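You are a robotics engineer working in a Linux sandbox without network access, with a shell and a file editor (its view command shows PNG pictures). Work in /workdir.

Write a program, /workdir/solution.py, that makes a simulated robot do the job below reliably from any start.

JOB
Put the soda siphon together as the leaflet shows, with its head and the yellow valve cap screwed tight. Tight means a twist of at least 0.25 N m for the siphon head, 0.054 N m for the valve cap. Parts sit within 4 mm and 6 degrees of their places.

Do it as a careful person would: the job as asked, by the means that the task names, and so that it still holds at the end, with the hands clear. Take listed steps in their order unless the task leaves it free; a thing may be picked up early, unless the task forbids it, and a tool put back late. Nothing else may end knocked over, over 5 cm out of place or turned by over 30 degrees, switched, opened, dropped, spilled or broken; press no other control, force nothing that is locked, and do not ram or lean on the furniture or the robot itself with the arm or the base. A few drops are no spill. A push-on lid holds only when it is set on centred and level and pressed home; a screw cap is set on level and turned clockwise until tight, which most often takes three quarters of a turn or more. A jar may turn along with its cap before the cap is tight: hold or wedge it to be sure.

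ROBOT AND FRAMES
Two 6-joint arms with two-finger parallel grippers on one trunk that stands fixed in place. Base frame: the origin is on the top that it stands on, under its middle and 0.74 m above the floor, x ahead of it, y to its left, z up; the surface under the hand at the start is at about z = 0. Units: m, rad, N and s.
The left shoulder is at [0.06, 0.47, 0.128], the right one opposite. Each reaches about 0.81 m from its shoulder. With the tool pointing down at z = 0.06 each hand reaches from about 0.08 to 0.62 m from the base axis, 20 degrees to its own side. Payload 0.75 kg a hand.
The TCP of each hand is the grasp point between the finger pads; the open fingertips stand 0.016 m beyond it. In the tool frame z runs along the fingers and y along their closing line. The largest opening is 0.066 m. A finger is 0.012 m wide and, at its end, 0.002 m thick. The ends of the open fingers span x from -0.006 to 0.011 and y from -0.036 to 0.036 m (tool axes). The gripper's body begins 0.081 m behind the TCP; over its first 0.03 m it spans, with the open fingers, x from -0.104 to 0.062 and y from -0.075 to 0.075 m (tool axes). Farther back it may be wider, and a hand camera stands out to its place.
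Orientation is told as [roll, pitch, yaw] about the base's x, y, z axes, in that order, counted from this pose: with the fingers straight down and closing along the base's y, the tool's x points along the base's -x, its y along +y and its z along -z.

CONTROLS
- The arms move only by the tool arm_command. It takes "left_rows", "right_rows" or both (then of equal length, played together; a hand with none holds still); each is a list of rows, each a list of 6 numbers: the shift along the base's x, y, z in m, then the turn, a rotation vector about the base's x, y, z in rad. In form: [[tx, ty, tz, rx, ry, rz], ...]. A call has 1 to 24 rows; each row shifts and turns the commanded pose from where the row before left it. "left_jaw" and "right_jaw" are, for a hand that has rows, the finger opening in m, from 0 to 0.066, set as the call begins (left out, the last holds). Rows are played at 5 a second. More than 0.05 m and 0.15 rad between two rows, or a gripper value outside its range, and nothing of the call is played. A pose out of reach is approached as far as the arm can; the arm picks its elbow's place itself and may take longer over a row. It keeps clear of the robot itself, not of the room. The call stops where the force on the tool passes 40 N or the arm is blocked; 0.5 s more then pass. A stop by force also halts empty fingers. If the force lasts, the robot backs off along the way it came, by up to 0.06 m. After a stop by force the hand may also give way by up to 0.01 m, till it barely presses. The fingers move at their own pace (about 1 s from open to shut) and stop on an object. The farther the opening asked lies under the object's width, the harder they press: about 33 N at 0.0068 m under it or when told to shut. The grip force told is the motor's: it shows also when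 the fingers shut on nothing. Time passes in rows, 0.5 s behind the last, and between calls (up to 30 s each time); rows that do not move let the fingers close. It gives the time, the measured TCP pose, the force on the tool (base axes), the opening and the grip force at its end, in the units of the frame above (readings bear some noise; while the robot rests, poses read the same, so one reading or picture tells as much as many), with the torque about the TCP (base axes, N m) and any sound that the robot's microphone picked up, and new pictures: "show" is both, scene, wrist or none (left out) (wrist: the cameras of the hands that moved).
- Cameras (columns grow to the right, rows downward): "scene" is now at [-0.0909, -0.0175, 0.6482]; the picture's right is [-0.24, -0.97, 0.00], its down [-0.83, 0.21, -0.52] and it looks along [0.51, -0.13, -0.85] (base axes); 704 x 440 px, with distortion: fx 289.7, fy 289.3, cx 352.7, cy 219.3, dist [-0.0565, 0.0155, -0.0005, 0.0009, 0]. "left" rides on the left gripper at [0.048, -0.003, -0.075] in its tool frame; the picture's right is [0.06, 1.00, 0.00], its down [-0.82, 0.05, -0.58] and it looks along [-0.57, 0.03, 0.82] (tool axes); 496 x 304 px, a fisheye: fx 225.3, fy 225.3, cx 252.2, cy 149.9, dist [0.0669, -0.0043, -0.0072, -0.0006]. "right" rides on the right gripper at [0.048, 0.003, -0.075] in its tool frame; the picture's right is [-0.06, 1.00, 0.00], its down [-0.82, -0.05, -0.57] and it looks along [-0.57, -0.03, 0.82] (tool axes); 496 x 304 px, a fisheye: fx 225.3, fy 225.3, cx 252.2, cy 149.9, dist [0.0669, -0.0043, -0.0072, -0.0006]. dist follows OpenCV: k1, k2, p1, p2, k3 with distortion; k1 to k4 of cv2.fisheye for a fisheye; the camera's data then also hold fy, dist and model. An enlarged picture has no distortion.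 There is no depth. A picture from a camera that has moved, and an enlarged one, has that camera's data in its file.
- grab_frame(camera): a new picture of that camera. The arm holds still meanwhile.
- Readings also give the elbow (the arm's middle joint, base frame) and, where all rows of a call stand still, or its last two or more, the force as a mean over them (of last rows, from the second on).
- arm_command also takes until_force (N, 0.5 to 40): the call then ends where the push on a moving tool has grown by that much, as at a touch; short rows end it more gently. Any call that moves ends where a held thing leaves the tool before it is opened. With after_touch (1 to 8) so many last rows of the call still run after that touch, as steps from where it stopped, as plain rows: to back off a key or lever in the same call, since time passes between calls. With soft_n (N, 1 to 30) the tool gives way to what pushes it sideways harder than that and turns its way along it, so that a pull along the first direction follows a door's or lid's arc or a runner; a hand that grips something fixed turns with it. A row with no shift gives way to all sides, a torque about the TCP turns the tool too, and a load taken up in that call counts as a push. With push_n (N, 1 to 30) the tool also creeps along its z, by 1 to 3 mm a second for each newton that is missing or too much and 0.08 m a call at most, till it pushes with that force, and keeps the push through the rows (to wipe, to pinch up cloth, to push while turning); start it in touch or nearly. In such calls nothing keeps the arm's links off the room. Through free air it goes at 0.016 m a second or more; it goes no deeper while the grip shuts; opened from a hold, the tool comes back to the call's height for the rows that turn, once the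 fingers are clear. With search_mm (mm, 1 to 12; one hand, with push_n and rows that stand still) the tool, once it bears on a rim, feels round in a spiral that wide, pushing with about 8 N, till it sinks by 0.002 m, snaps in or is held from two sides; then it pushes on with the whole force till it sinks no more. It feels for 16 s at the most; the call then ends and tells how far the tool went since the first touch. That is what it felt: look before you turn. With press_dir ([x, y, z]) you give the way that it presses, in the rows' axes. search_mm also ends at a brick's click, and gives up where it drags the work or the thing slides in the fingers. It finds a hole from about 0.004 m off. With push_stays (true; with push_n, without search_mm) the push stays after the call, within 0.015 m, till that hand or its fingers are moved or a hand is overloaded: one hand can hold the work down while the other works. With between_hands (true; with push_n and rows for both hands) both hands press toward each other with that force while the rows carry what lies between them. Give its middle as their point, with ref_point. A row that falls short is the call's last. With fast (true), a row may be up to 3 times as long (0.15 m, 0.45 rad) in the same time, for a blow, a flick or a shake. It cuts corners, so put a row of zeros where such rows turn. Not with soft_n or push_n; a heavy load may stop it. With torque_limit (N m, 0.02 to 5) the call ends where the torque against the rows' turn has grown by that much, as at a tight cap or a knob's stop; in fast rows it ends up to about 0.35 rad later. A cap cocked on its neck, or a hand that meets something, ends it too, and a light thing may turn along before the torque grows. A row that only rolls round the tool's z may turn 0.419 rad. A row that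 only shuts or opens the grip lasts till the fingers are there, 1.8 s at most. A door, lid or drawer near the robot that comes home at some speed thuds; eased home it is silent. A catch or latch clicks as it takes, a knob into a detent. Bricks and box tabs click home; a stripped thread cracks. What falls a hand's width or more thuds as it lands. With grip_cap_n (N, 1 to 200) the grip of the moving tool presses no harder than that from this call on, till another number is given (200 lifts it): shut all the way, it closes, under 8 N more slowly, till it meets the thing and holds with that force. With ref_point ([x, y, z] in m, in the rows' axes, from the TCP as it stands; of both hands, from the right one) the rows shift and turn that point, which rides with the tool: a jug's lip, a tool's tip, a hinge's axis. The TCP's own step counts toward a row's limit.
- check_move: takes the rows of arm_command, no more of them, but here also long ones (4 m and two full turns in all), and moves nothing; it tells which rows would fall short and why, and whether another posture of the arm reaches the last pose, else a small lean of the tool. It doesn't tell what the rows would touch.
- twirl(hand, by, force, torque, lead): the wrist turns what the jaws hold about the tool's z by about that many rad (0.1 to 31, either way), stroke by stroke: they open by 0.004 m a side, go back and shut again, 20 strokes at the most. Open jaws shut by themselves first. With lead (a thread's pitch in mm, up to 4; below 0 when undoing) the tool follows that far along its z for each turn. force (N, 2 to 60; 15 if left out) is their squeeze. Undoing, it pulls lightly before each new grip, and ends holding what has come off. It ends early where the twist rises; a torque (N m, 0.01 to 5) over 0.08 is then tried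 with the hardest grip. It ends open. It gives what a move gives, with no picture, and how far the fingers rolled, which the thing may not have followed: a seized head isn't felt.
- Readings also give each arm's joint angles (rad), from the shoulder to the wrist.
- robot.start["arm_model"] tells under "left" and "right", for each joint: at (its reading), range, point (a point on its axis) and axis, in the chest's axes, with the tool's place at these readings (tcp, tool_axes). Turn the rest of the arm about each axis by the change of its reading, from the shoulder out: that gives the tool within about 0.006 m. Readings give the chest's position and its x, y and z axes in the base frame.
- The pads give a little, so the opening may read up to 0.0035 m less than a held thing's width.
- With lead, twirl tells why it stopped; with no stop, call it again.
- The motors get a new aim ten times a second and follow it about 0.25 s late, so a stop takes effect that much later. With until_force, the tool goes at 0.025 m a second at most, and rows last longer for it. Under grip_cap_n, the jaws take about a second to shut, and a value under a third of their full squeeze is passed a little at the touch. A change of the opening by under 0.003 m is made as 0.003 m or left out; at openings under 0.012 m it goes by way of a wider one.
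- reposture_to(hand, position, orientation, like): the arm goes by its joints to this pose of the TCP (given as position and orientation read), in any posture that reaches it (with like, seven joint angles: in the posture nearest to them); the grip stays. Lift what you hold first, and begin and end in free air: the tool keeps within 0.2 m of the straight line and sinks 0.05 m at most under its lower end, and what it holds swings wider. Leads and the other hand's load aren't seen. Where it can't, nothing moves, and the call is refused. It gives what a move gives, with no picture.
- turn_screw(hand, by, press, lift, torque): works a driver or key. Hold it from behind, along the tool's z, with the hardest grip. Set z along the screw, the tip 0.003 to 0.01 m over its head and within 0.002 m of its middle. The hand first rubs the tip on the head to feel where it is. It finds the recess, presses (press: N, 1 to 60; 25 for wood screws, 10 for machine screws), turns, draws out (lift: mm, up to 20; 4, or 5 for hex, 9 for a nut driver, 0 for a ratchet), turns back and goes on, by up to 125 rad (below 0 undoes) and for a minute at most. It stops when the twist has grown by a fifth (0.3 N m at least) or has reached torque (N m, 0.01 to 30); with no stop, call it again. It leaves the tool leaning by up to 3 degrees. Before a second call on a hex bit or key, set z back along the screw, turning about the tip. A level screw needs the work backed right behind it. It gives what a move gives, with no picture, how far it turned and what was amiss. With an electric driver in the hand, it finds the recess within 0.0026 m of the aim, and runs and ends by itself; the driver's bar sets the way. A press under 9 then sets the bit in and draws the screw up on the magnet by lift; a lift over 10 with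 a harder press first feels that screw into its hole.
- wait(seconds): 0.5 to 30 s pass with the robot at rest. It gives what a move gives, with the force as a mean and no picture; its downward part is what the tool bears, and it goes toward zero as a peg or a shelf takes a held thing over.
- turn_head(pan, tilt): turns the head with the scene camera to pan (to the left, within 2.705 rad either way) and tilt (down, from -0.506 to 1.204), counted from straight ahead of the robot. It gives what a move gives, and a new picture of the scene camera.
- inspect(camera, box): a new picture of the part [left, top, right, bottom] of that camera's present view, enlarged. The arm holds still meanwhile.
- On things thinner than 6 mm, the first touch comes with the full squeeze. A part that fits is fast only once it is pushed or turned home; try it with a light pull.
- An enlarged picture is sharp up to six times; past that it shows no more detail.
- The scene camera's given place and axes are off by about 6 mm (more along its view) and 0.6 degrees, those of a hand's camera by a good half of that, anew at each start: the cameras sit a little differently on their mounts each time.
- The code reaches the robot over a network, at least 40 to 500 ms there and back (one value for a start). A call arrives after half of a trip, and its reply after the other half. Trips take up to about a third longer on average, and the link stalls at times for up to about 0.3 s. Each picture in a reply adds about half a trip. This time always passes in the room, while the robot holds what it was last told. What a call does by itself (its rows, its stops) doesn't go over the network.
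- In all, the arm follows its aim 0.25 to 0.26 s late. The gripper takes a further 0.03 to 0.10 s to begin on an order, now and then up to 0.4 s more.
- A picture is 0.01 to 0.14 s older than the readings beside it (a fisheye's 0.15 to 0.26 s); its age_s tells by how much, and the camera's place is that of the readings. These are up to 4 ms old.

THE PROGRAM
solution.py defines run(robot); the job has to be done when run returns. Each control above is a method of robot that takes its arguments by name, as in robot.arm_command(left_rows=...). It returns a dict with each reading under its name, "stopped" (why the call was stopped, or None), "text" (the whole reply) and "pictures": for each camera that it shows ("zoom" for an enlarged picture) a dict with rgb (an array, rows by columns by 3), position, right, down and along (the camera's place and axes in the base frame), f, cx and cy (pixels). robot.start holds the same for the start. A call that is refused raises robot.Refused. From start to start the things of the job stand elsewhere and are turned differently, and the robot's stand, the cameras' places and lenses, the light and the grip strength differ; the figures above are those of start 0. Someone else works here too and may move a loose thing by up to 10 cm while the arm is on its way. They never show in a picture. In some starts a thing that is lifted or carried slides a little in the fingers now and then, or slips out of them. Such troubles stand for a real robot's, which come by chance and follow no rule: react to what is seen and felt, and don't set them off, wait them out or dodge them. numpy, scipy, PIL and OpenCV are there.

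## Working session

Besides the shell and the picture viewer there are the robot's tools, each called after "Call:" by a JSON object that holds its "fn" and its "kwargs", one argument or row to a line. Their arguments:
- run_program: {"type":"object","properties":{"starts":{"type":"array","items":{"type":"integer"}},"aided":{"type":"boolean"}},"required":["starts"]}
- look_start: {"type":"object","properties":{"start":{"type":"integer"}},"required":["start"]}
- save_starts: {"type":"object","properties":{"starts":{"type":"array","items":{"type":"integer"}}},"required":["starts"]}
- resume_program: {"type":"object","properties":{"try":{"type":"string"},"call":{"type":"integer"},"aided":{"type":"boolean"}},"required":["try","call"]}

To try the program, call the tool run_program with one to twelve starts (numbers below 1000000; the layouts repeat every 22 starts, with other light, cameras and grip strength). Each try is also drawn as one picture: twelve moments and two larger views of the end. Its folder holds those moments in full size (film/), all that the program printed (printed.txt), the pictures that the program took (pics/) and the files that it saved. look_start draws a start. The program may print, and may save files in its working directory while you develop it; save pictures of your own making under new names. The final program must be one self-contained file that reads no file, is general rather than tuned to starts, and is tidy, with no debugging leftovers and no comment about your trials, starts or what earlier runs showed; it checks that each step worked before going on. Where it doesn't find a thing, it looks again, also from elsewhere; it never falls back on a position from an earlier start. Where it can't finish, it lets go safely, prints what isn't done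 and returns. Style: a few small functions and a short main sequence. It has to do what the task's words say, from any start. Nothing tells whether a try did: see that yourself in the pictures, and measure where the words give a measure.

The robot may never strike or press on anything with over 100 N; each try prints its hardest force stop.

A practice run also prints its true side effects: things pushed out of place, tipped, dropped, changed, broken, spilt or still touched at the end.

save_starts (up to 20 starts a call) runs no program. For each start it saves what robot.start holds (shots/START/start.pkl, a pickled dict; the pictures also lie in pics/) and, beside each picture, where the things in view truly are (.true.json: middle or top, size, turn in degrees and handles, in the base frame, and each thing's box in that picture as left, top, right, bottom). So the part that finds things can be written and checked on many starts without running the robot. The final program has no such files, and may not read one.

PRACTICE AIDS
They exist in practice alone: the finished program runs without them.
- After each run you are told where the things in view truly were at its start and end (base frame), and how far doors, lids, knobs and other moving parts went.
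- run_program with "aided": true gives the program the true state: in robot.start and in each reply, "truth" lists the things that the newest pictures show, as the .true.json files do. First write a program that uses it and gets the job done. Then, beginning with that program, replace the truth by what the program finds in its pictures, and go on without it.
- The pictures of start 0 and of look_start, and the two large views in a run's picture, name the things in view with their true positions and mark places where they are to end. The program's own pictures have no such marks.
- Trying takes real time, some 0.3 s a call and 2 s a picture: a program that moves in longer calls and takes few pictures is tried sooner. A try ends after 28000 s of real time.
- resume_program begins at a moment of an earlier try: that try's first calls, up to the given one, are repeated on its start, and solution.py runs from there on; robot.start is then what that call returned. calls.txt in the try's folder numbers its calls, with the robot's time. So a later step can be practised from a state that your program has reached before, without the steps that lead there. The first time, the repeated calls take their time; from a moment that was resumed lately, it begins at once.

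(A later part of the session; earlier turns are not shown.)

```bash
cd /workdir; grep -v "jaws 0.0[1-9]" runs/020_start13/log.txt | cut -c1-270 | sed 's/off\[.*//' | head -150
```

```text
[703 1127s 1227w   1c] ==== checkpoint valve cap call 703
[706 1139s 1233w   1c] left move by [ 38. 488.  76.] to [270. 450. 270.] err [ 1.1  0.1 -5.9] [0.1 1.  0.3] q [-0.08 -0.4   1.86 -0.02  1.8  -0.11] w 0.0551
[710 1154s 1239w   1c] right move by [ -42. -271. -188.] to [ 120. -333.   98.] err [-1.1 -0.3 -1.7] [-0.1  0.2 -0.1] q [ 1.18 -0.64  2.57 -0.03  1.18 -0.36] w 0.0459
[712 1156s 1240w   2c]   see r.cap 86/61 d2.5  | [ -47.9 -270.9    9. ] tilt [ 0. -0.] true [ -45. -269.    9.] 0 y-61.0 
[713 1159s 1242w   2c] right move by [ -2.  -0. -47.] to [ 118. -333.   50.] err [ 0.7 -0.9  0.5] [-0.5 -0.1  0.1] q [ 1.2  -0.55  2.7  -0.04  0.95 -0.35] w 0.0459
[715 1160s 1243w   2c]   see r.cap 97/89 d0.8  | [ -49.8 -272.1    9. ] tilt [ 0.  -0.1] true [ -45. -269.    9.] 0 y-61.0 
[724 1170s 1247w   2c] right glide by [ -1.5   1.  -30.7] err [-0.   0.2  0.3] [ 0.1 -0.2  0.2] left 28 24 20 16 12 9 5 1 0 side 1.1 0.5 0.2 0.7 0.3 0.3 0.6 0.4 0.2 F [-1.9, -1.5, -1.5] w 0.0459
[726 1171s 1248w   2c]   see r.cap 88/116 d1.1  | [ -50.3 -271.1    9. ] tilt [ 0.  -0.1] true [ -45. -269.    9.] 0 y-61.0 
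[729 1175s 1250w   2c] right glide by [-0.4  0.7 -1.1] err [-0.3 -0.   1.3] [ 0.3  0.1 -0.2] left 1 1 1 side 0.7 0.8 0.9 F [-0.1, 1.2, -0.4] w 0.0459
[730 1178s 1251w   2c] right jaws 0.0 {'grip_cap_n': 15} -> 0.0192 13.1
[734 1182s 1254w   2c] right glide by [0. 0. 8.] err [0.2 0.3 0.5] [0.1 0.1 0.1] left 3 1 -0 -1 side 0.5 0.8 0.3 0.4 F [0.2, 0.7, -1.9] w 0.0192
[736 1183s 1256w   2c]   see r.cap 79/85 d0.4  | [ -50.4 -271.5   17.5] tilt [0.5 0.1] true [ -45. -269.   18.] 0 y-61.0 
[740 1197s 1266w   2c] left move by [  -2. -452.   15.] to [269.  -2. 280.] err [-1.3  0.5  5.8] [ 0.3 -0.9  0.1] q [-0.79  0.72  1.15 -1.82  1.9  -1.36] w 0.0659
[742 1198s 1268w   2c]   see l.bot 88/111 d1.0  | [ -0.  -0. 111.] tilt [ 0. -0.] true [  0.   0. 111.] 0 y-140.0 
[745 1214s 1280w   3c] right move by [ 49. 271. 284.] to [165. -62. 314.] err [0.1 1.5 0.8] [-0.4  0.1  0. ] q [ 1.35  0.29  0.86 -0.04  1.93 -2.86] w 0.0192
[747 1216s 1282w   3c]   see r.cap 81/99 d0.2  | [ -0.4   2.1 303.1] tilt [-0.4  0.2] true [ -1.   3. 306.] 3 y92.0 
[751 1217s 1290w   8c]   see r.bot 24/20 d8.0, s.bot 33/30 d0.9, r.hea 71/156 d5.6, l.hea 67/174 d1.5, s.hea 77/253 d1.4, r.cap 29/39 d0.2, l.cap 43/35 d3.1, s.cap 13/11 d1.4, s.bot 59/31 d1.0, r.cap 55/41 d0.2, l.cap 76/33 d1.5, s.cap 42/18 d1.3  | [ -1.2   2.9 306.3] 
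[752 1226s 1295w   8c] right move by [ 2. -3. -8.] to [166. -63. 311.] err [ 0.3 -0.   0.7] [-0.  -0.  -0.1] q [ 1.33  0.3   0.87 -0.03  1.95 -2.87] w 0.0192
[756 1227s 1302w  13c]   see r.hea 74/235 d0.8, l.hea 65/191 d0.9, s.hea 73/309 d1.1, r.cap 70/63 d0.5, l.cap 66/41 d2.0, s.cap 37/27 d0.5, s.cap 46/26 d0.3  | [  1.3  -1.4 299.1] tilt [-0.4  0.7] true [  1.  -1. 299.] 1 y92.0 
[760 1237s 1308w  13c] right glide by [-0.5 -0.1 -7.1] err [-0.2  0.  -0.5] [-1.2  0.4  0.2] left 3 3 -0 -0 side 0.4 0.4 0.1 0.2 F [1.0, 2.3, 1.0] w 0.0192
[764 1238s 1314w  17c]   see r.hea 78/232 d1.2, l.hea 65/211 d0.4, s.hea 75/268 d0.7, r.cap 70/63 d0.4, l.cap 74/45 d1.7, s.cap 24/19 d1.0, s.cap 27/22 d0.1  | [  0.3  -1.8 291.5] tilt [-0.6 -0.3] true [  0.  -1. 291.] 1 y92.0 
[770 1249s 1326w  17c] right glide by [  0.2   0.3 -15.2] err [-0.4 -0.5  4.2] [ 0.3 -0.2 -0.1] left 14 7 4 4 4 4 side 1.6 0.5 0.1 0.2 0.6 0.5 F [1.7, 2.2, 0.8] w 0.0192
[774 1250s 1335w  20c]   see r.hea 77/202 d0.9, l.hea 69/187 d1.0, s.hea 73/250 d1.4, r.cap 66/59 d0.5, l.cap 69/45 d0.6, s.cap 28/21 d0.6  | [  0.1  -2.6 280.9] tilt [ 0.3 -0.1] true [  0.   0. 280.] 0 y91.0 
[776 1259s 1348w  21c] left move by [-42. -21. -96.] to [225. -23. 193.] err [ 1.  -0.1  2.3] [-0.4 -0.1  0.1] q [-0.85  0.72  1.32 -1.6   1.73 -1.12] w 0.0629
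[778 1261s 1351w  21c]   see l.bot 91/120 d2.0  | [ -0.  -0. 111.] tilt [ 0. -0.] true [  0.   0. 111.] 0 y-140.0 
[779 1264s 1356w  21c] left move by [-36. -22.  -7.] to [191. -45. 189.] err [ 0.4  0.6 -1.1] [ 0.1 -0.1  0.1] q [-0.94  0.71  1.35 -1.62  1.66 -1.09] w 0.0629
[781 1266s 1359w  21c]   see l.bot 81/136 d1.5  | [ -0.   0. 111.] tilt [-0. -0.] true [  0.   0. 111.] 0 y-140.0 
[790 1275s 1374w  21c] left glide by [-20.9 -13.3  -2.9] err [-0.   0.3  0.6] [ 0.5 -0.9 -0.3] left 21 17 13 10 5 1 1 0 0 side 0.4 0.4 1.1 0.9 0.9 0.6 0.6 0.5 0.6 F [0.6, -1.0, -1.1] w 0.0629
[792 1276s 1377w  21c]   see l.bot 81/129 d0.9  | [ -0.1  -0.1 111. ] tilt [ 0. -0.] true [  0.   0. 111.] 0 y-140.0 
[794 1279s 1380w  21c] left glide by [-0.3  0.4 -0.9] err [ 0.  -0.   0.3] [ 0.5 -0.9 -0.3] left 0 0 side 0.0 0.1 F [2.2, -2.2, -0.8] w 0.0629
[795 1281s 1384w  21c] left jaws 0.0 {'grip_cap_n': 200} -> 0.037 27.9
[795 1281s 1384w  21c] ==== checkpoint held call 795
[796 1288s 1398w  21c] roll q6 -1.476 lag 0.011 T 0.06 True
[797 1294s 1410w  21c] roll q6 -0.074 lag 0.010 T 0.08 True
[798 1300s 1422w  21c] roll q6 1.329 lag 0.007 T 0.01 True
[799 1305s 1434w  21c] roll q6 2.731 lag 0.004 T 0.03 True
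[800 1306s 1437w  21c] roll q6 2.794 lag 0.006 T 0.03 True
[801 1306s 1438w  21c] q6 2.794 lag 0.006 T 0.03 LT 0.04 Fz 5.0 z 271.0 w 0.0189 ([0.27, 0.288], 125.0, 0) -140.0
[809 1324s 1469w  21c] right glide by [ 0.5  0.5 -2.2] err [-0.6 -0.3  2.2] [0.2 0.1 0.2] left -0 -2 -2 1 2 side 0.7 0.4 0.4 0.4 0.2 F [-0.9, -3.3, -4.4] w 0.0381
[810 1326s 1473w  21c] right jaws 0.0 {'grip_cap_n': 15} -> 0.0189 13.9
[811 1332s 1484w  21c] roll q6 -1.404 lag 0.001 T 0.04 True
[812 1338s 1496w  21c] roll q6 -0.002 lag -0.002 T 0.05 True
[813 1343s 1509w  21c] roll q6 1.398 lag -0.001 T 0.01 True
[814 1349s 1523w  21c] roll q6 2.802 lag -0.005 T 0.04 True
[815 1349s 1525w  22c] q6 2.802 lag -0.005 T 0.04 LT -0.15 Fz 0.8 z 270.1 w 0.0189 ([0.268, 0.286], 163.0, 0) -140.0
[820 1364s 1565w  22c] right glide by [ 0.7 -1.  -2.9] err [ 0.7 -0.1 -0.5] [-0.1  0.  -0. ] left -1 -1 side 0.2 0.6 F [-0.6, -0.6, -2.5] w 0.0377
[821 1366s 1573w  22c] right jaws 0.0 {'grip_cap_n': 15} -> 0.0181 13.1
[822 1374s 1600w  22c] roll q6 -1.399 lag -0.012 T 0.03 True
[823 1380s 1618w  22c] roll q6 -0.004 lag -0.007 T 0.05 True
[824 1385s 1636w  22c] roll q6 1.391 lag -0.002 T 0.08 True
[825 1391s 1655w  22c] roll q6 2.796 lag -0.007 T 0.08 True
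[826 1392s 1659w  22c] roll q6 2.812 lag -0.012 T 0.02 True
[827 1392s 1660w  22c] q6 2.812 lag -0.012 T 0.02 LT 0.0 Fz -0.5 z 269.2 w 0.0181 ([0.267, 0.286], -153.0, 0) -139.0
[838 1412s 1715w  22c] right glide by [ 0.2  0.7 -0.8] err [ 0.5 -0.2  0.5] [ 0.3  0.  -0.2] left 1 1 0 -0 0 1 0 0 side 1.0 1.5 1.6 1.4 0.8 0.7 0.6 0.6 F [-1.7, -5.3, -5.4] w 0.0381
[839 1415s 1722w  22c] right jaws 0.0 {'grip_cap_n': 15} -> 0.0189 13.1
[840 1423s 1747w  22c] roll q6 -1.409 lag -0.002 T 0.06 True
[841 1429s 1765w  22c]    !! arm_command stopped in row 18 (right hand): the torque grew by the amount asked; the commanded pose is now the measured one ['stopped in row 18 (right hand): the torque grew by the amount asked; the commanded pose is now the measured one']
[841 1429s 1765w  22c] roll q6 -0.437 lag 0.000 T -0.14 False
[842 1430s 1768w  22c] q6 -0.438 lag 0.010 T -0.08 LT 0.21
[843 1431s 1771w  22c] q6 -0.439 lag 0.018 T -0.04 LT 0.15
[844 1432s 1774w  22c] q6 -0.437 lag 0.024 T 0.07 LT 0.08
[845 1434s 1777w  22c] q6 -0.430 lag 0.025 T 0.12 LT 0.03
[846 1435s 1780w  22c] q6 -0.420 lag 0.023 T 0.06 LT 0.12
[847 1436s 1783w  22c] q6 -0.413 lag 0.024 T 0.11 LT -0.03
[848 1437s 1786w  22c] q6 -0.403 lag 0.022 T 0.12 LT 0.01
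[849 1438s 1789w  22c] q6 -0.398 lag 0.025 T 0.14 LT -0.11
[850 1439s 1792w  22c] q6 -0.390 lag 0.025 T 0.07 LT 0.0
[851 1440s 1796w  22c] q6 -0.383 lag 0.026 T 0.09 LT -0.06
[852 1442s 1799w  22c] q6 -0.374 lag 0.025 T 0.1 LT 0.11
[853 1443s 1802w  22c] q6 -0.366 lag 0.025 T 0.08 LT -0.15
[854 1444s 1805w  22c] q6 -0.355 lag 0.022 T 0.1 LT 0.09
[855 1445s 1809w  22c] q6 -0.348 lag 0.023 T 0.07 LT -0.12
[856 1446s 1812w  22c] q6 -0.340 lag 0.023 T 0.12 LT 0.09
[857 1448s 1816w  22c] q6 -0.331 lag 0.022 T 0.06 LT -0.05
[858 1449s 1819w  22c] q6 -0.322 lag 0.022 T 0.09 LT -0.08
[859 1450s 1822w  22c] q6 -0.320 lag 0.027 T 0.03 LT -0.02
[860 1451s 1825w  22c] q6 -0.308 lag 0.023 T 0.1 LT -0.08
[861 1452s 1828w  22c] q6 -0.299 lag 0.022 T 0.13 LT -0.12
[862 1453s 1832w  22c] q6 -0.289 lag 0.020 T 0.1 LT -0.11
[863 1454s 1835w  22c] q6 -0.286 lag 0.025 T 0.13 LT -0.17
[864 1456s 1838w  22c] q6 -0.278 lag 0.025 T 0.07 LT -0.05
[865 1457s 1842w  22c] q6 -0.272 lag 0.027 T 0.17 LT 0.0
[866 1458s 1845w  22c] q6 -0.266 lag 0.029 T 0.12 LT -0.14
[867 1459s 1849w  22c] q6 -0.258 lag 0.029 T 0.12 LT -0.14
[868 1460s 1852w  22c] q6 -0.250 lag 0.029 T 0.13 LT -0.11
[869 1462s 1856w  22c] q6 -0.245 lag 0.032 T 0.13 LT -0.1
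[870 1463s 1859w  22c] q6 -0.229 lag 0.024 T 0.17 LT -0.04
[871 1464s 1862w  22c] q6 -0.223 lag 0.027 T 0.14 LT -0.08
[872 1471s 1883w  22c]    !! arm_command stopped in row 16 (right hand): the torque grew by the amount asked; the commanded pose is now the measured one ['stopped in row 16 (right hand): the torque grew by the amount asked; the commanded pose is now the measured one']
[872 1471s 1883w  22c] roll q6 0.680 lag 0.000 T -0.1 False
[873 1472s 1887w  22c] q6 0.675 lag 0.013 T -0.01 LT -0.13
[874 1473s 1891w  22c] q6 0.675 lag 0.020 T 0.1 LT -0.12
[875 1474s 1894w  22c] q6 0.678 lag 0.025 T 0.14 LT -0.09
[876 1475s 1897w  22c] q6 0.685 lag 0.026 T 0.17 LT -0.15
[877 1476s 1901w  22c] q6 0.692 lag 0.028 T 0.17 LT -0.11
[878 1478s 1905w  22c] q6 0.702 lag 0.025 T 0.18 LT -0.17
[879 1479s 1909w  22c] q6 0.710 lag 0.025 T 0.15 LT -0.11
[880 1480s 1913w  22c] q6 0.717 lag 0.027 T 0.14 LT -0.12
[881 1481s 1917w  22c] q6 0.727 lag 0.025 T 0.13 LT -0.13
[882 1482s 1921w  22c] q6 0.734 lag 0.025 T 0.11 LT -0.18
[883 1483s 1924w  22c] q6 0.743 lag 0.024 T 0.14 LT 0.0
[884 1485s 1928w  22c] q6 0.750 lag 0.025 T 0.15 LT -0.19
[885 1486s 1932w  22c] q6 0.758 lag 0.025 T 0.18 LT -0.14
[886 1487s 1936w  22c] q6 0.767 lag 0.024 T 0.16 LT -0.12
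[887 1488s 1939w  22c] q6 0.776 lag 0.024 T 0.1 LT -0.11
[888 1490s 1943w  22c] q6 0.785 lag 0.023 T 0.14 LT -0.1
[889 1491s 1946w  22c] q6 0.794 lag 0.021 T 0.15 LT -0.08
[890 1492s 1950w  22c] q6 0.802 lag 0.022 T 0.15 LT -0.11
[891 1493s 1953w  22c] q6 0.813 lag 0.019 T 0.11 LT -0.18
[892 1494s 1958w  22c] q6 0.818 lag 0.022 T 0.07 LT -0.1
[893 1495s 1961w  22c] q6 0.827 lag 0.021 T 0.1 LT -0.1
[894 1497s 1965w  22c] q6 0.837 lag 0.019 T 0.13 LT -0.18
[895 1498s 1968w  22c] q6 0.846 lag 0.018 T 0.07 LT -0.03
[896 1499s 1972w  22c] q6 0.851 lag 0.021 T 0.01 LT 0.01
[897 1500s 1975w  22c] q6 0.860 lag 0.020 T 0.16 LT -0.04
[898 1501s 1978w  22c] q6 0.870 lag 0.018 T 0.15 LT -0.03
[899 1502s 1982w  22c] q6 0.874 lag 0.022 T 0.04 LT -0.06
[900 1504s 1986w  22c] q6 0.882 lag 0.021 T 0.1 LT -0.04
[901 1505s 1989w  22c] q6 0.891 lag 0.020 T 0.16 LT -0.25
[902 1506s 1993w  22c] q6 0.899 lag 0.020 T 0.12 LT -0.04
[903 1514s 2019w  22c] roll q6 2.296 lag 0.024 T 0.19 True
[904 1516s 2022w  22c] q6 2.304 lag 0.024 T 0.17 LT -0.24
[905 1517s 2026w  22c] q6 2.312 lag 0.024 T 0.13 LT -0.24
[906 1518s 2030w  22c] q6 2.320 lag 0.023 T 0.16 LT -0.2
[907 1519s 2034w  22c] q6 2.329 lag 0.023 T 0.22 LT -0.21
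[908 1520s 2038w  22c] q6 2.338 lag 0.021 T 0.18 LT -0.19
[909 1521s 2041w  22c] q6 2.346 lag 0.021 T 0.14 LT -0.2
[910 1522s 2045w  22c] q6 2.353 lag 0.023 T 0.16 LT -0.13
[911 1524s 2049w  22c] q6 2.360 lag 0.023 T 0.14 LT -0.14
[912 1525s 2053w  22c] q6 2.369 lag 0.022 T 0.15 LT -0.14
[913 1526s 2057w  22c] q6 2.377 lag 0.022 T 0.13 LT -0.12
[914 1527s 2061w  22c] q6 2.386 lag 0.021 T 0.13 LT -0.13
[915 1528s 2065w  22c] q6 2.393 lag 0.022 T 0.13 LT -0.12
[916 1530s 2069w  22c] q6 2.404 lag 0.019 T 0.11 LT -0.15
[917 1531s 2073w  22c] q6 2.412 lag 0.020 T 0.13 LT -0.15
[918 1532s 2078w  22c] q6 2.421 lag 0.019 T 0.16 LT -0.08
[919 1533s 2082w  22c] q6 2.429 lag 0.019 T 0.15 LT -0.1
[920 1534s 2087w  22c] q6 2.437 lag 0.018 T 0.1 LT -0.07
[921 1535s 2090w  22c] q6 2.444 lag 0.019 T 0.06 LT -0.06
[922 1536s 2094w  22c] q6 2.451 lag 0.020 T 0.11 LT -0.13
[923 1538s 2098w  22c] q6 2.460 lag 0.019 T 0.16 LT -0.08
[924 1539s 2102w  22c] q6 2.471 lag 0.017 T 0.13 LT -0.09
[925 1540s 2106w  22c] q6 2.480 lag 0.016 T 0.17 LT -0.05
[926 1541s 2110w  22c] q6 2.489 lag 0.015 T 0.13 LT -0.08
[927 1542s 2114w  22c] q6 2.492 lag 0.020 T 0.06 LT -0.1
[928 1544s 2118w  22c] q6 2.500 lag 0.020 T 0.13 LT -0.1
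[929 1545s 2121w  22c] q6 2.510 lag 0.018 T 0.15 LT -0.07
[930 1546s 2125w  22c] q6 2.518 lag 0.018 T 0.08 LT -0.11
[931 1547s 2129w  22c] q6 2.527 lag 0.017 T 0.14 LT -0.09
[932 1548s 2133w  22c] q6 2.536 lag 0.016 T 0.11 LT -0.06
```

```bash
cd /workdir && grep -v "jaws 0.0[1-9]" runs/020_start13/log.txt | cut -c1-300 | sed 's/off\[.*//' | tail -n +151 | awk '/\] q6 .* LT [-0-9.]*$/ {printf "%s/%s ", $(NF-6), $(NF-2); next} {print "\n" $0}' | grep -v '^$' | cut -c1-420
```

```text
2.544/0.12 
[934 1552s 2145w  22c]    !! arm_command stopped in row 5 (right hand): the torque grew by the amount asked; the commanded pose is now the measured one ['stopped in row 5 (right hand): the torque grew by the amount asked; the commanded pose is now the measured one']
[934 1552s 2145w  22c] roll q6 2.759 lag 0.000 T -0.14 False
2.759/0.02 2.762/0.05 2.768/0.08 2.773/0.13 2.780/0.15 2.786/0.1 2.793/0.12 2.809/0.15 2.814/0.13 2.819/0.15 2.830/0.17 2.833/0.18 2.844/0.21 2.851/0.1 2.857/0.15 2.872/0.18 2.879/0.17 2.889/0.16 2.896/0.13 2.904/0.13 2.914/0.14 2.921/0.15 2.930/0.14 2.939/0.07 
[959 1580s 2229w  22c] q6 2.939 lag 0.012 T 0.07 LT -0.05 Fz 6.0 z 268.3 w 0.0189 ([0.266, 0.284], 69.0, 0) -139.0
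[964 1595s 2265w  22c] right glide by [-0.8 -0.3  1. ] err [-0.   0.  -0.5] [-0.   0.1 -0.4] left 0 0 side 0.5 0.3 F [-0.9, -5.4, -4.4] w 0.0377
[965 1598s 2273w  22c] right jaws 0.0 {'grip_cap_n': 15} -> 0.0189 12.7
[966 1599s 2278w  22c]    !! arm_command stopped in row 3 (right hand): the torque grew by the amount asked; the commanded pose is now the measured one ['stopped in row 3 (right hand): the torque grew by the amount asked; the commanded pose is now the measured one']
[966 1599s 2278w  22c] roll q6 -2.672 lag 0.000 T -0.13 False
-2.672/-0.04 -2.668/0.07 -2.667/-0.01 -2.661/0.14 -2.653/0.11 -2.645/0.13 -2.639/0.11 -2.636/0.09 -2.621/0.23 -2.616/0.15 -2.607/0.22 -2.601/0.2 
[979 1614s 2324w  22c] q6 -2.601 lag 0.025 T 0.2 LT -0.19 Fz 6.0 z 268.0 w 0.0181 ([0.266, 0.284], 70.0, 0) -139.0
[981 1615s 2330w  22c] q6 -2.588 lag 0.022 T 0.24 LT -0.19 Fz 6.7 z 268.0 w 0.0181 ([0.266, 0.284], 70.0, 0) -139.0
-2.582/0.14 -2.576/0.28 
[985 1619s 2344w  22c] q6 -2.566 lag 0.030 T 0.29 LT -0.24 Fz 2.2 z 268.0 w 0.0181 ([0.266, 0.284], 70.0, 0) -138.0
-2.559/0.27 -2.545/0.28 
[989 1623s 2357w  23c] q6 -2.537 lag 0.031 T 0.32 LT -0.23 Fz 0.3 z 268.0 w 0.0181 ([0.266, 0.284], 70.0, 0) -138.0
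-2.526/0.24 -2.515/0.19 
[993 1627s 2369w  23c] q6 -2.510 lag 0.034 T 0.26 LT -0.32 Fz -0.2 z 268.0 w 0.0185 ([0.266, 0.284], 70.0, 0) -138.0
-2.497/0.27 -2.492/0.23 
[997 1631s 2383w  23c] q6 -2.476 lag 0.030 T 0.2 LT -0.23 Fz -0.3 z 268.0 w 0.0185 ([0.266, 0.284], 70.0, 0) -138.0
-2.467/0.21 -2.456/0.24 
[1001 1635s 2396w  23c] q6 -2.450 lag 0.033 T 0.24 LT -0.18 Fz 0.1 z 268.0 w 0.0185 ([0.266, 0.284], 70.0, 0) -138.0
-2.434/0.21 -2.425/0.21 
[1005 1639s 2409w  23c] q6 -2.415 lag 0.029 T 0.2 LT -0.17 Fz -2.8 z 268.0 w 0.0189 ([0.266, 0.284], 69.0, 0) -138.0
-2.403/0.22 -2.392/0.15 
[1009 1643s 2420w  23c] q6 -2.382 lag 0.026 T 0.2 LT -0.17 Fz -0.7 z 268.0 w 0.0189 ([0.266, 0.284], 69.0, 0) -138.0
-2.377/0.23 -2.366/0.2 
[1013 1647s 2432w  23c] q6 -2.356 lag 0.030 T 0.2 LT -0.19 Fz 4.8 z 268.0 w 0.0189 ([0.266, 0.284], 69.0, 0) -138.0
-2.343/0.21 -2.331/0.18 
[1017 1651s 2444w  23c] q6 -2.321 lag 0.025 T 0.22 LT -0.12 Fz 0.2 z 268.0 w 0.0189 ([0.266, 0.284], 69.0, 0) -138.0
-2.316/0.19 -2.304/0.22 
[1021 1655s 2456w  23c] q6 -2.292 lag 0.026 T 0.19 LT -0.17 Fz 6.2 z 268.0 w 0.0189 ([0.266, 0.284], 69.0, 0) -138.0
-2.285/0.24 -2.270/0.18 
[1025 1659s 2469w  23c] q6 -2.265 lag 0.029 T 0.2 LT -0.16 Fz 7.5 z 268.0 w 0.0189 ([0.266, 0.284], 69.0, 0) -138.0
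-2.256/0.19 -2.230/0.07 
[1029 1662s 2480w  23c] q6 -2.225 lag 0.019 T 0.07 LT 0.05 Fz -0.4 z 268.0 w 0.0189 ([0.266, 0.284], 70.0, 0) -138.0
-2.216/0.08 -2.210/0.12 
[1033 1666s 2492w  23c] q6 -2.199 lag 0.023 T 0.16 LT -0.04 Fz -0.1 z 268.0 w 0.0189 ([0.266, 0.284], 69.0, 0) -138.0
-2.190/0.16 -2.180/0.2 
[1037 1670s 2504w  23c] q6 -2.174 lag 0.028 T 0.21 LT -0.09 Fz -0.7 z 268.0 w 0.0189 ([0.266, 0.284], 69.0, 0) -138.0
-2.168/0.26 -2.152/0.2 
[1041 1674s 2515w  23c] q6 -2.145 lag 0.029 T 0.23 LT -0.11 Fz 1.6 z 268.0 w 0.0185 ([0.266, 0.284], 69.0, 0) -139.0
-2.124/0.17 -2.120/0.12 
[1045 1678s 2527w  23c] q6 -2.108 lag 0.022 T 0.15 LT -0.04 Fz 0.6 z 268.0 w 0.0189 ([0.266, 0.284], 69.0, 0) -139.0
-2.095/0.1 -2.091/0.06 
[1049 1682s 2538w  23c] q6 -2.075 lag 0.019 T 0.05 LT 0.13 Fz 11.4 z 268.0 w 0.0185 ([0.266, 0.284], 69.0, 0) -139.0
-2.066/0.12 -2.052/0.13 
[1053 1686s 2548w  23c] q6 -2.045 lag 0.019 T 0.09 LT -0.09 Fz 2.1 z 268.0 w 0.0185 ([0.266, 0.284], 69.0, 0) -139.0
-2.037/0.09 -2.022/0.06 
[1057 1690s 2559w  23c] q6 -2.016 lag 0.020 T 0.06 LT -0.03 Fz -0.4 z 268.0 w 0.0185 ([0.266, 0.284], 70.0, 0) -139.0
-2.009/0.06 -1.995/0.05 
[1060 1692s 2567w  23c] q6 -1.995 lag 0.019 T 0.05 LT -0.04 Fz 7.9 z 268.0 w 0.0185 ([0.266, 0.284], 70.0, 0) -139.0
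[1062 1697s 2577w  23c] right move by [ 0.  0. 24.] to [169. -64. 312.] err [ 0.3  0.6 -2.4] [-0.1  0.4  0.5] q [ 1.33  0.3   0.9  -0.01  1.92 -2.  ] w 0.0385
[1064 1702s 2581w  23c] left move by [58. 39. 10.] to [229. -19. 195.] err [-0.7  0.  -4.9] [ 0.8  0.3 -0.5] q [-0.85  0.72  1.31 -1.55  1.74 -1.13] w 0.0548
[1067 1704s 2588w  28c]   see r.bot 28/19 d4.0, s.bot 34/38 d3.0, r.hea 76/188 d2.5, s.hea 71/276 d2.2, r.cap 38/50 d6.7, s.cap 42/49 d3.2, r.bot 46/29 d2.5, s.bot 55/45 d2.5, r.cap 46/45 d3.3, s.cap 70/49 d3.2  | [  0.4   0.2 274.7] tilt [0.3 1.5] true [  0.   0. 275.] 0 y70.0 
[1067 1704s 2588w  28c] seated [ 0.08  0.21 -3.14] [ 0.    0.03 -0.  ]
[1067 1704s 2588w  28c] SETBACK the valve cap does not sit in its place
[1069 1720s 2596w  28c] left move by [ 42. 469.  79.] to [270. 450. 270.] err [ 1.6 -1.1 -3.7] [-0.2  1.4  0.1] q [-0.09 -0.38  1.81 -0.01  1.83 -0.12] w 0.0548
[1072 1733s 2603w  28c] right move by [  53. -388.   20.] to [ 220. -450.  330.] err [-0.6  1.  -3.2] [-0.4  0.6 -0.1] q [ 0.14 -0.53  1.74 -0.02  2.    0.19] w 0.0385
[1074 1734s 2605w  28c]   see s.bot 88/148 d0.6  | [  0.    0.1 111. ] tilt [-0.  0.] true [  0.   0. 111.] 0 y-138.0
[1076 1736s 2607w  29c]   see s.cap 63/45 d2.4  | [ -1.7   0.2 276.9] tilt [0.8 1. ] true [  0.   0. 275.] 0 y70.0
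[1080 1750s 2615w  29c] right move by [-61. 387.  42.] to [166. -64. 366.] err [ 7.7 27.   9.8] [ 9.5 -3.  -0.1] q [1.31 0.54 0.22 0.02 2.2  1.22] w 0.0462
[1080 1750s 2615w  29c] SETBACK the right arm does not reach its place
[1083 1763s 2621w  29c] right move by [  46. -413.  -46.] to [ 220. -450.  330.] err [ 0.2  1.8 -6.9] [-0.7  0.7  0.2] q [ 0.13 -0.52  1.74  0.    2.04  0.13] w 0.0462
[1085 1764s 2623w  29c]   see s.bot 88/149 d0.4  | [  0.   0. 111.] tilt [-0.  0.] true [  0.   0. 111.] 0 y-138.0
[1087 1766s 2624w  29c]   see s.cap 86/76 d2.3  | [ -0.3  -0.3 274.6] tilt [ 0.9 -0.5] true [  0.   0. 275.] 0 y70.0
[1091 1781s 2632w  29c] right move by [-55. 384.  40.] to [166. -64. 364.] err [ 4.4 15.1 -1.5] [ 3.6 -0.5 -0. ] q [ 1.31  0.47  0.4   0.    2.19 -1.4 ] w 0.0462
[1093 1782s 2634w  30c]   see r.cap 33/36 d10.9, r.cap 1/34 d2.6  | [ -0.3  -0.3 274.6] tilt [ 0.9 -0.5] true [  0.   0. 275.] 0 y70.0 
[1093 1782s 2634w  30c] SETBACK the valve cap is not where it was seen
[1096 1796s 2641w  30c] right move by [  50. -401.  -33.] to [ 220. -450.  330.] err [-1.1 -0.6  2.8] [-0.7  0.2  0.1] q [ 0.12 -0.52  1.7   0.    2.06  0.12] w 0.0462
```

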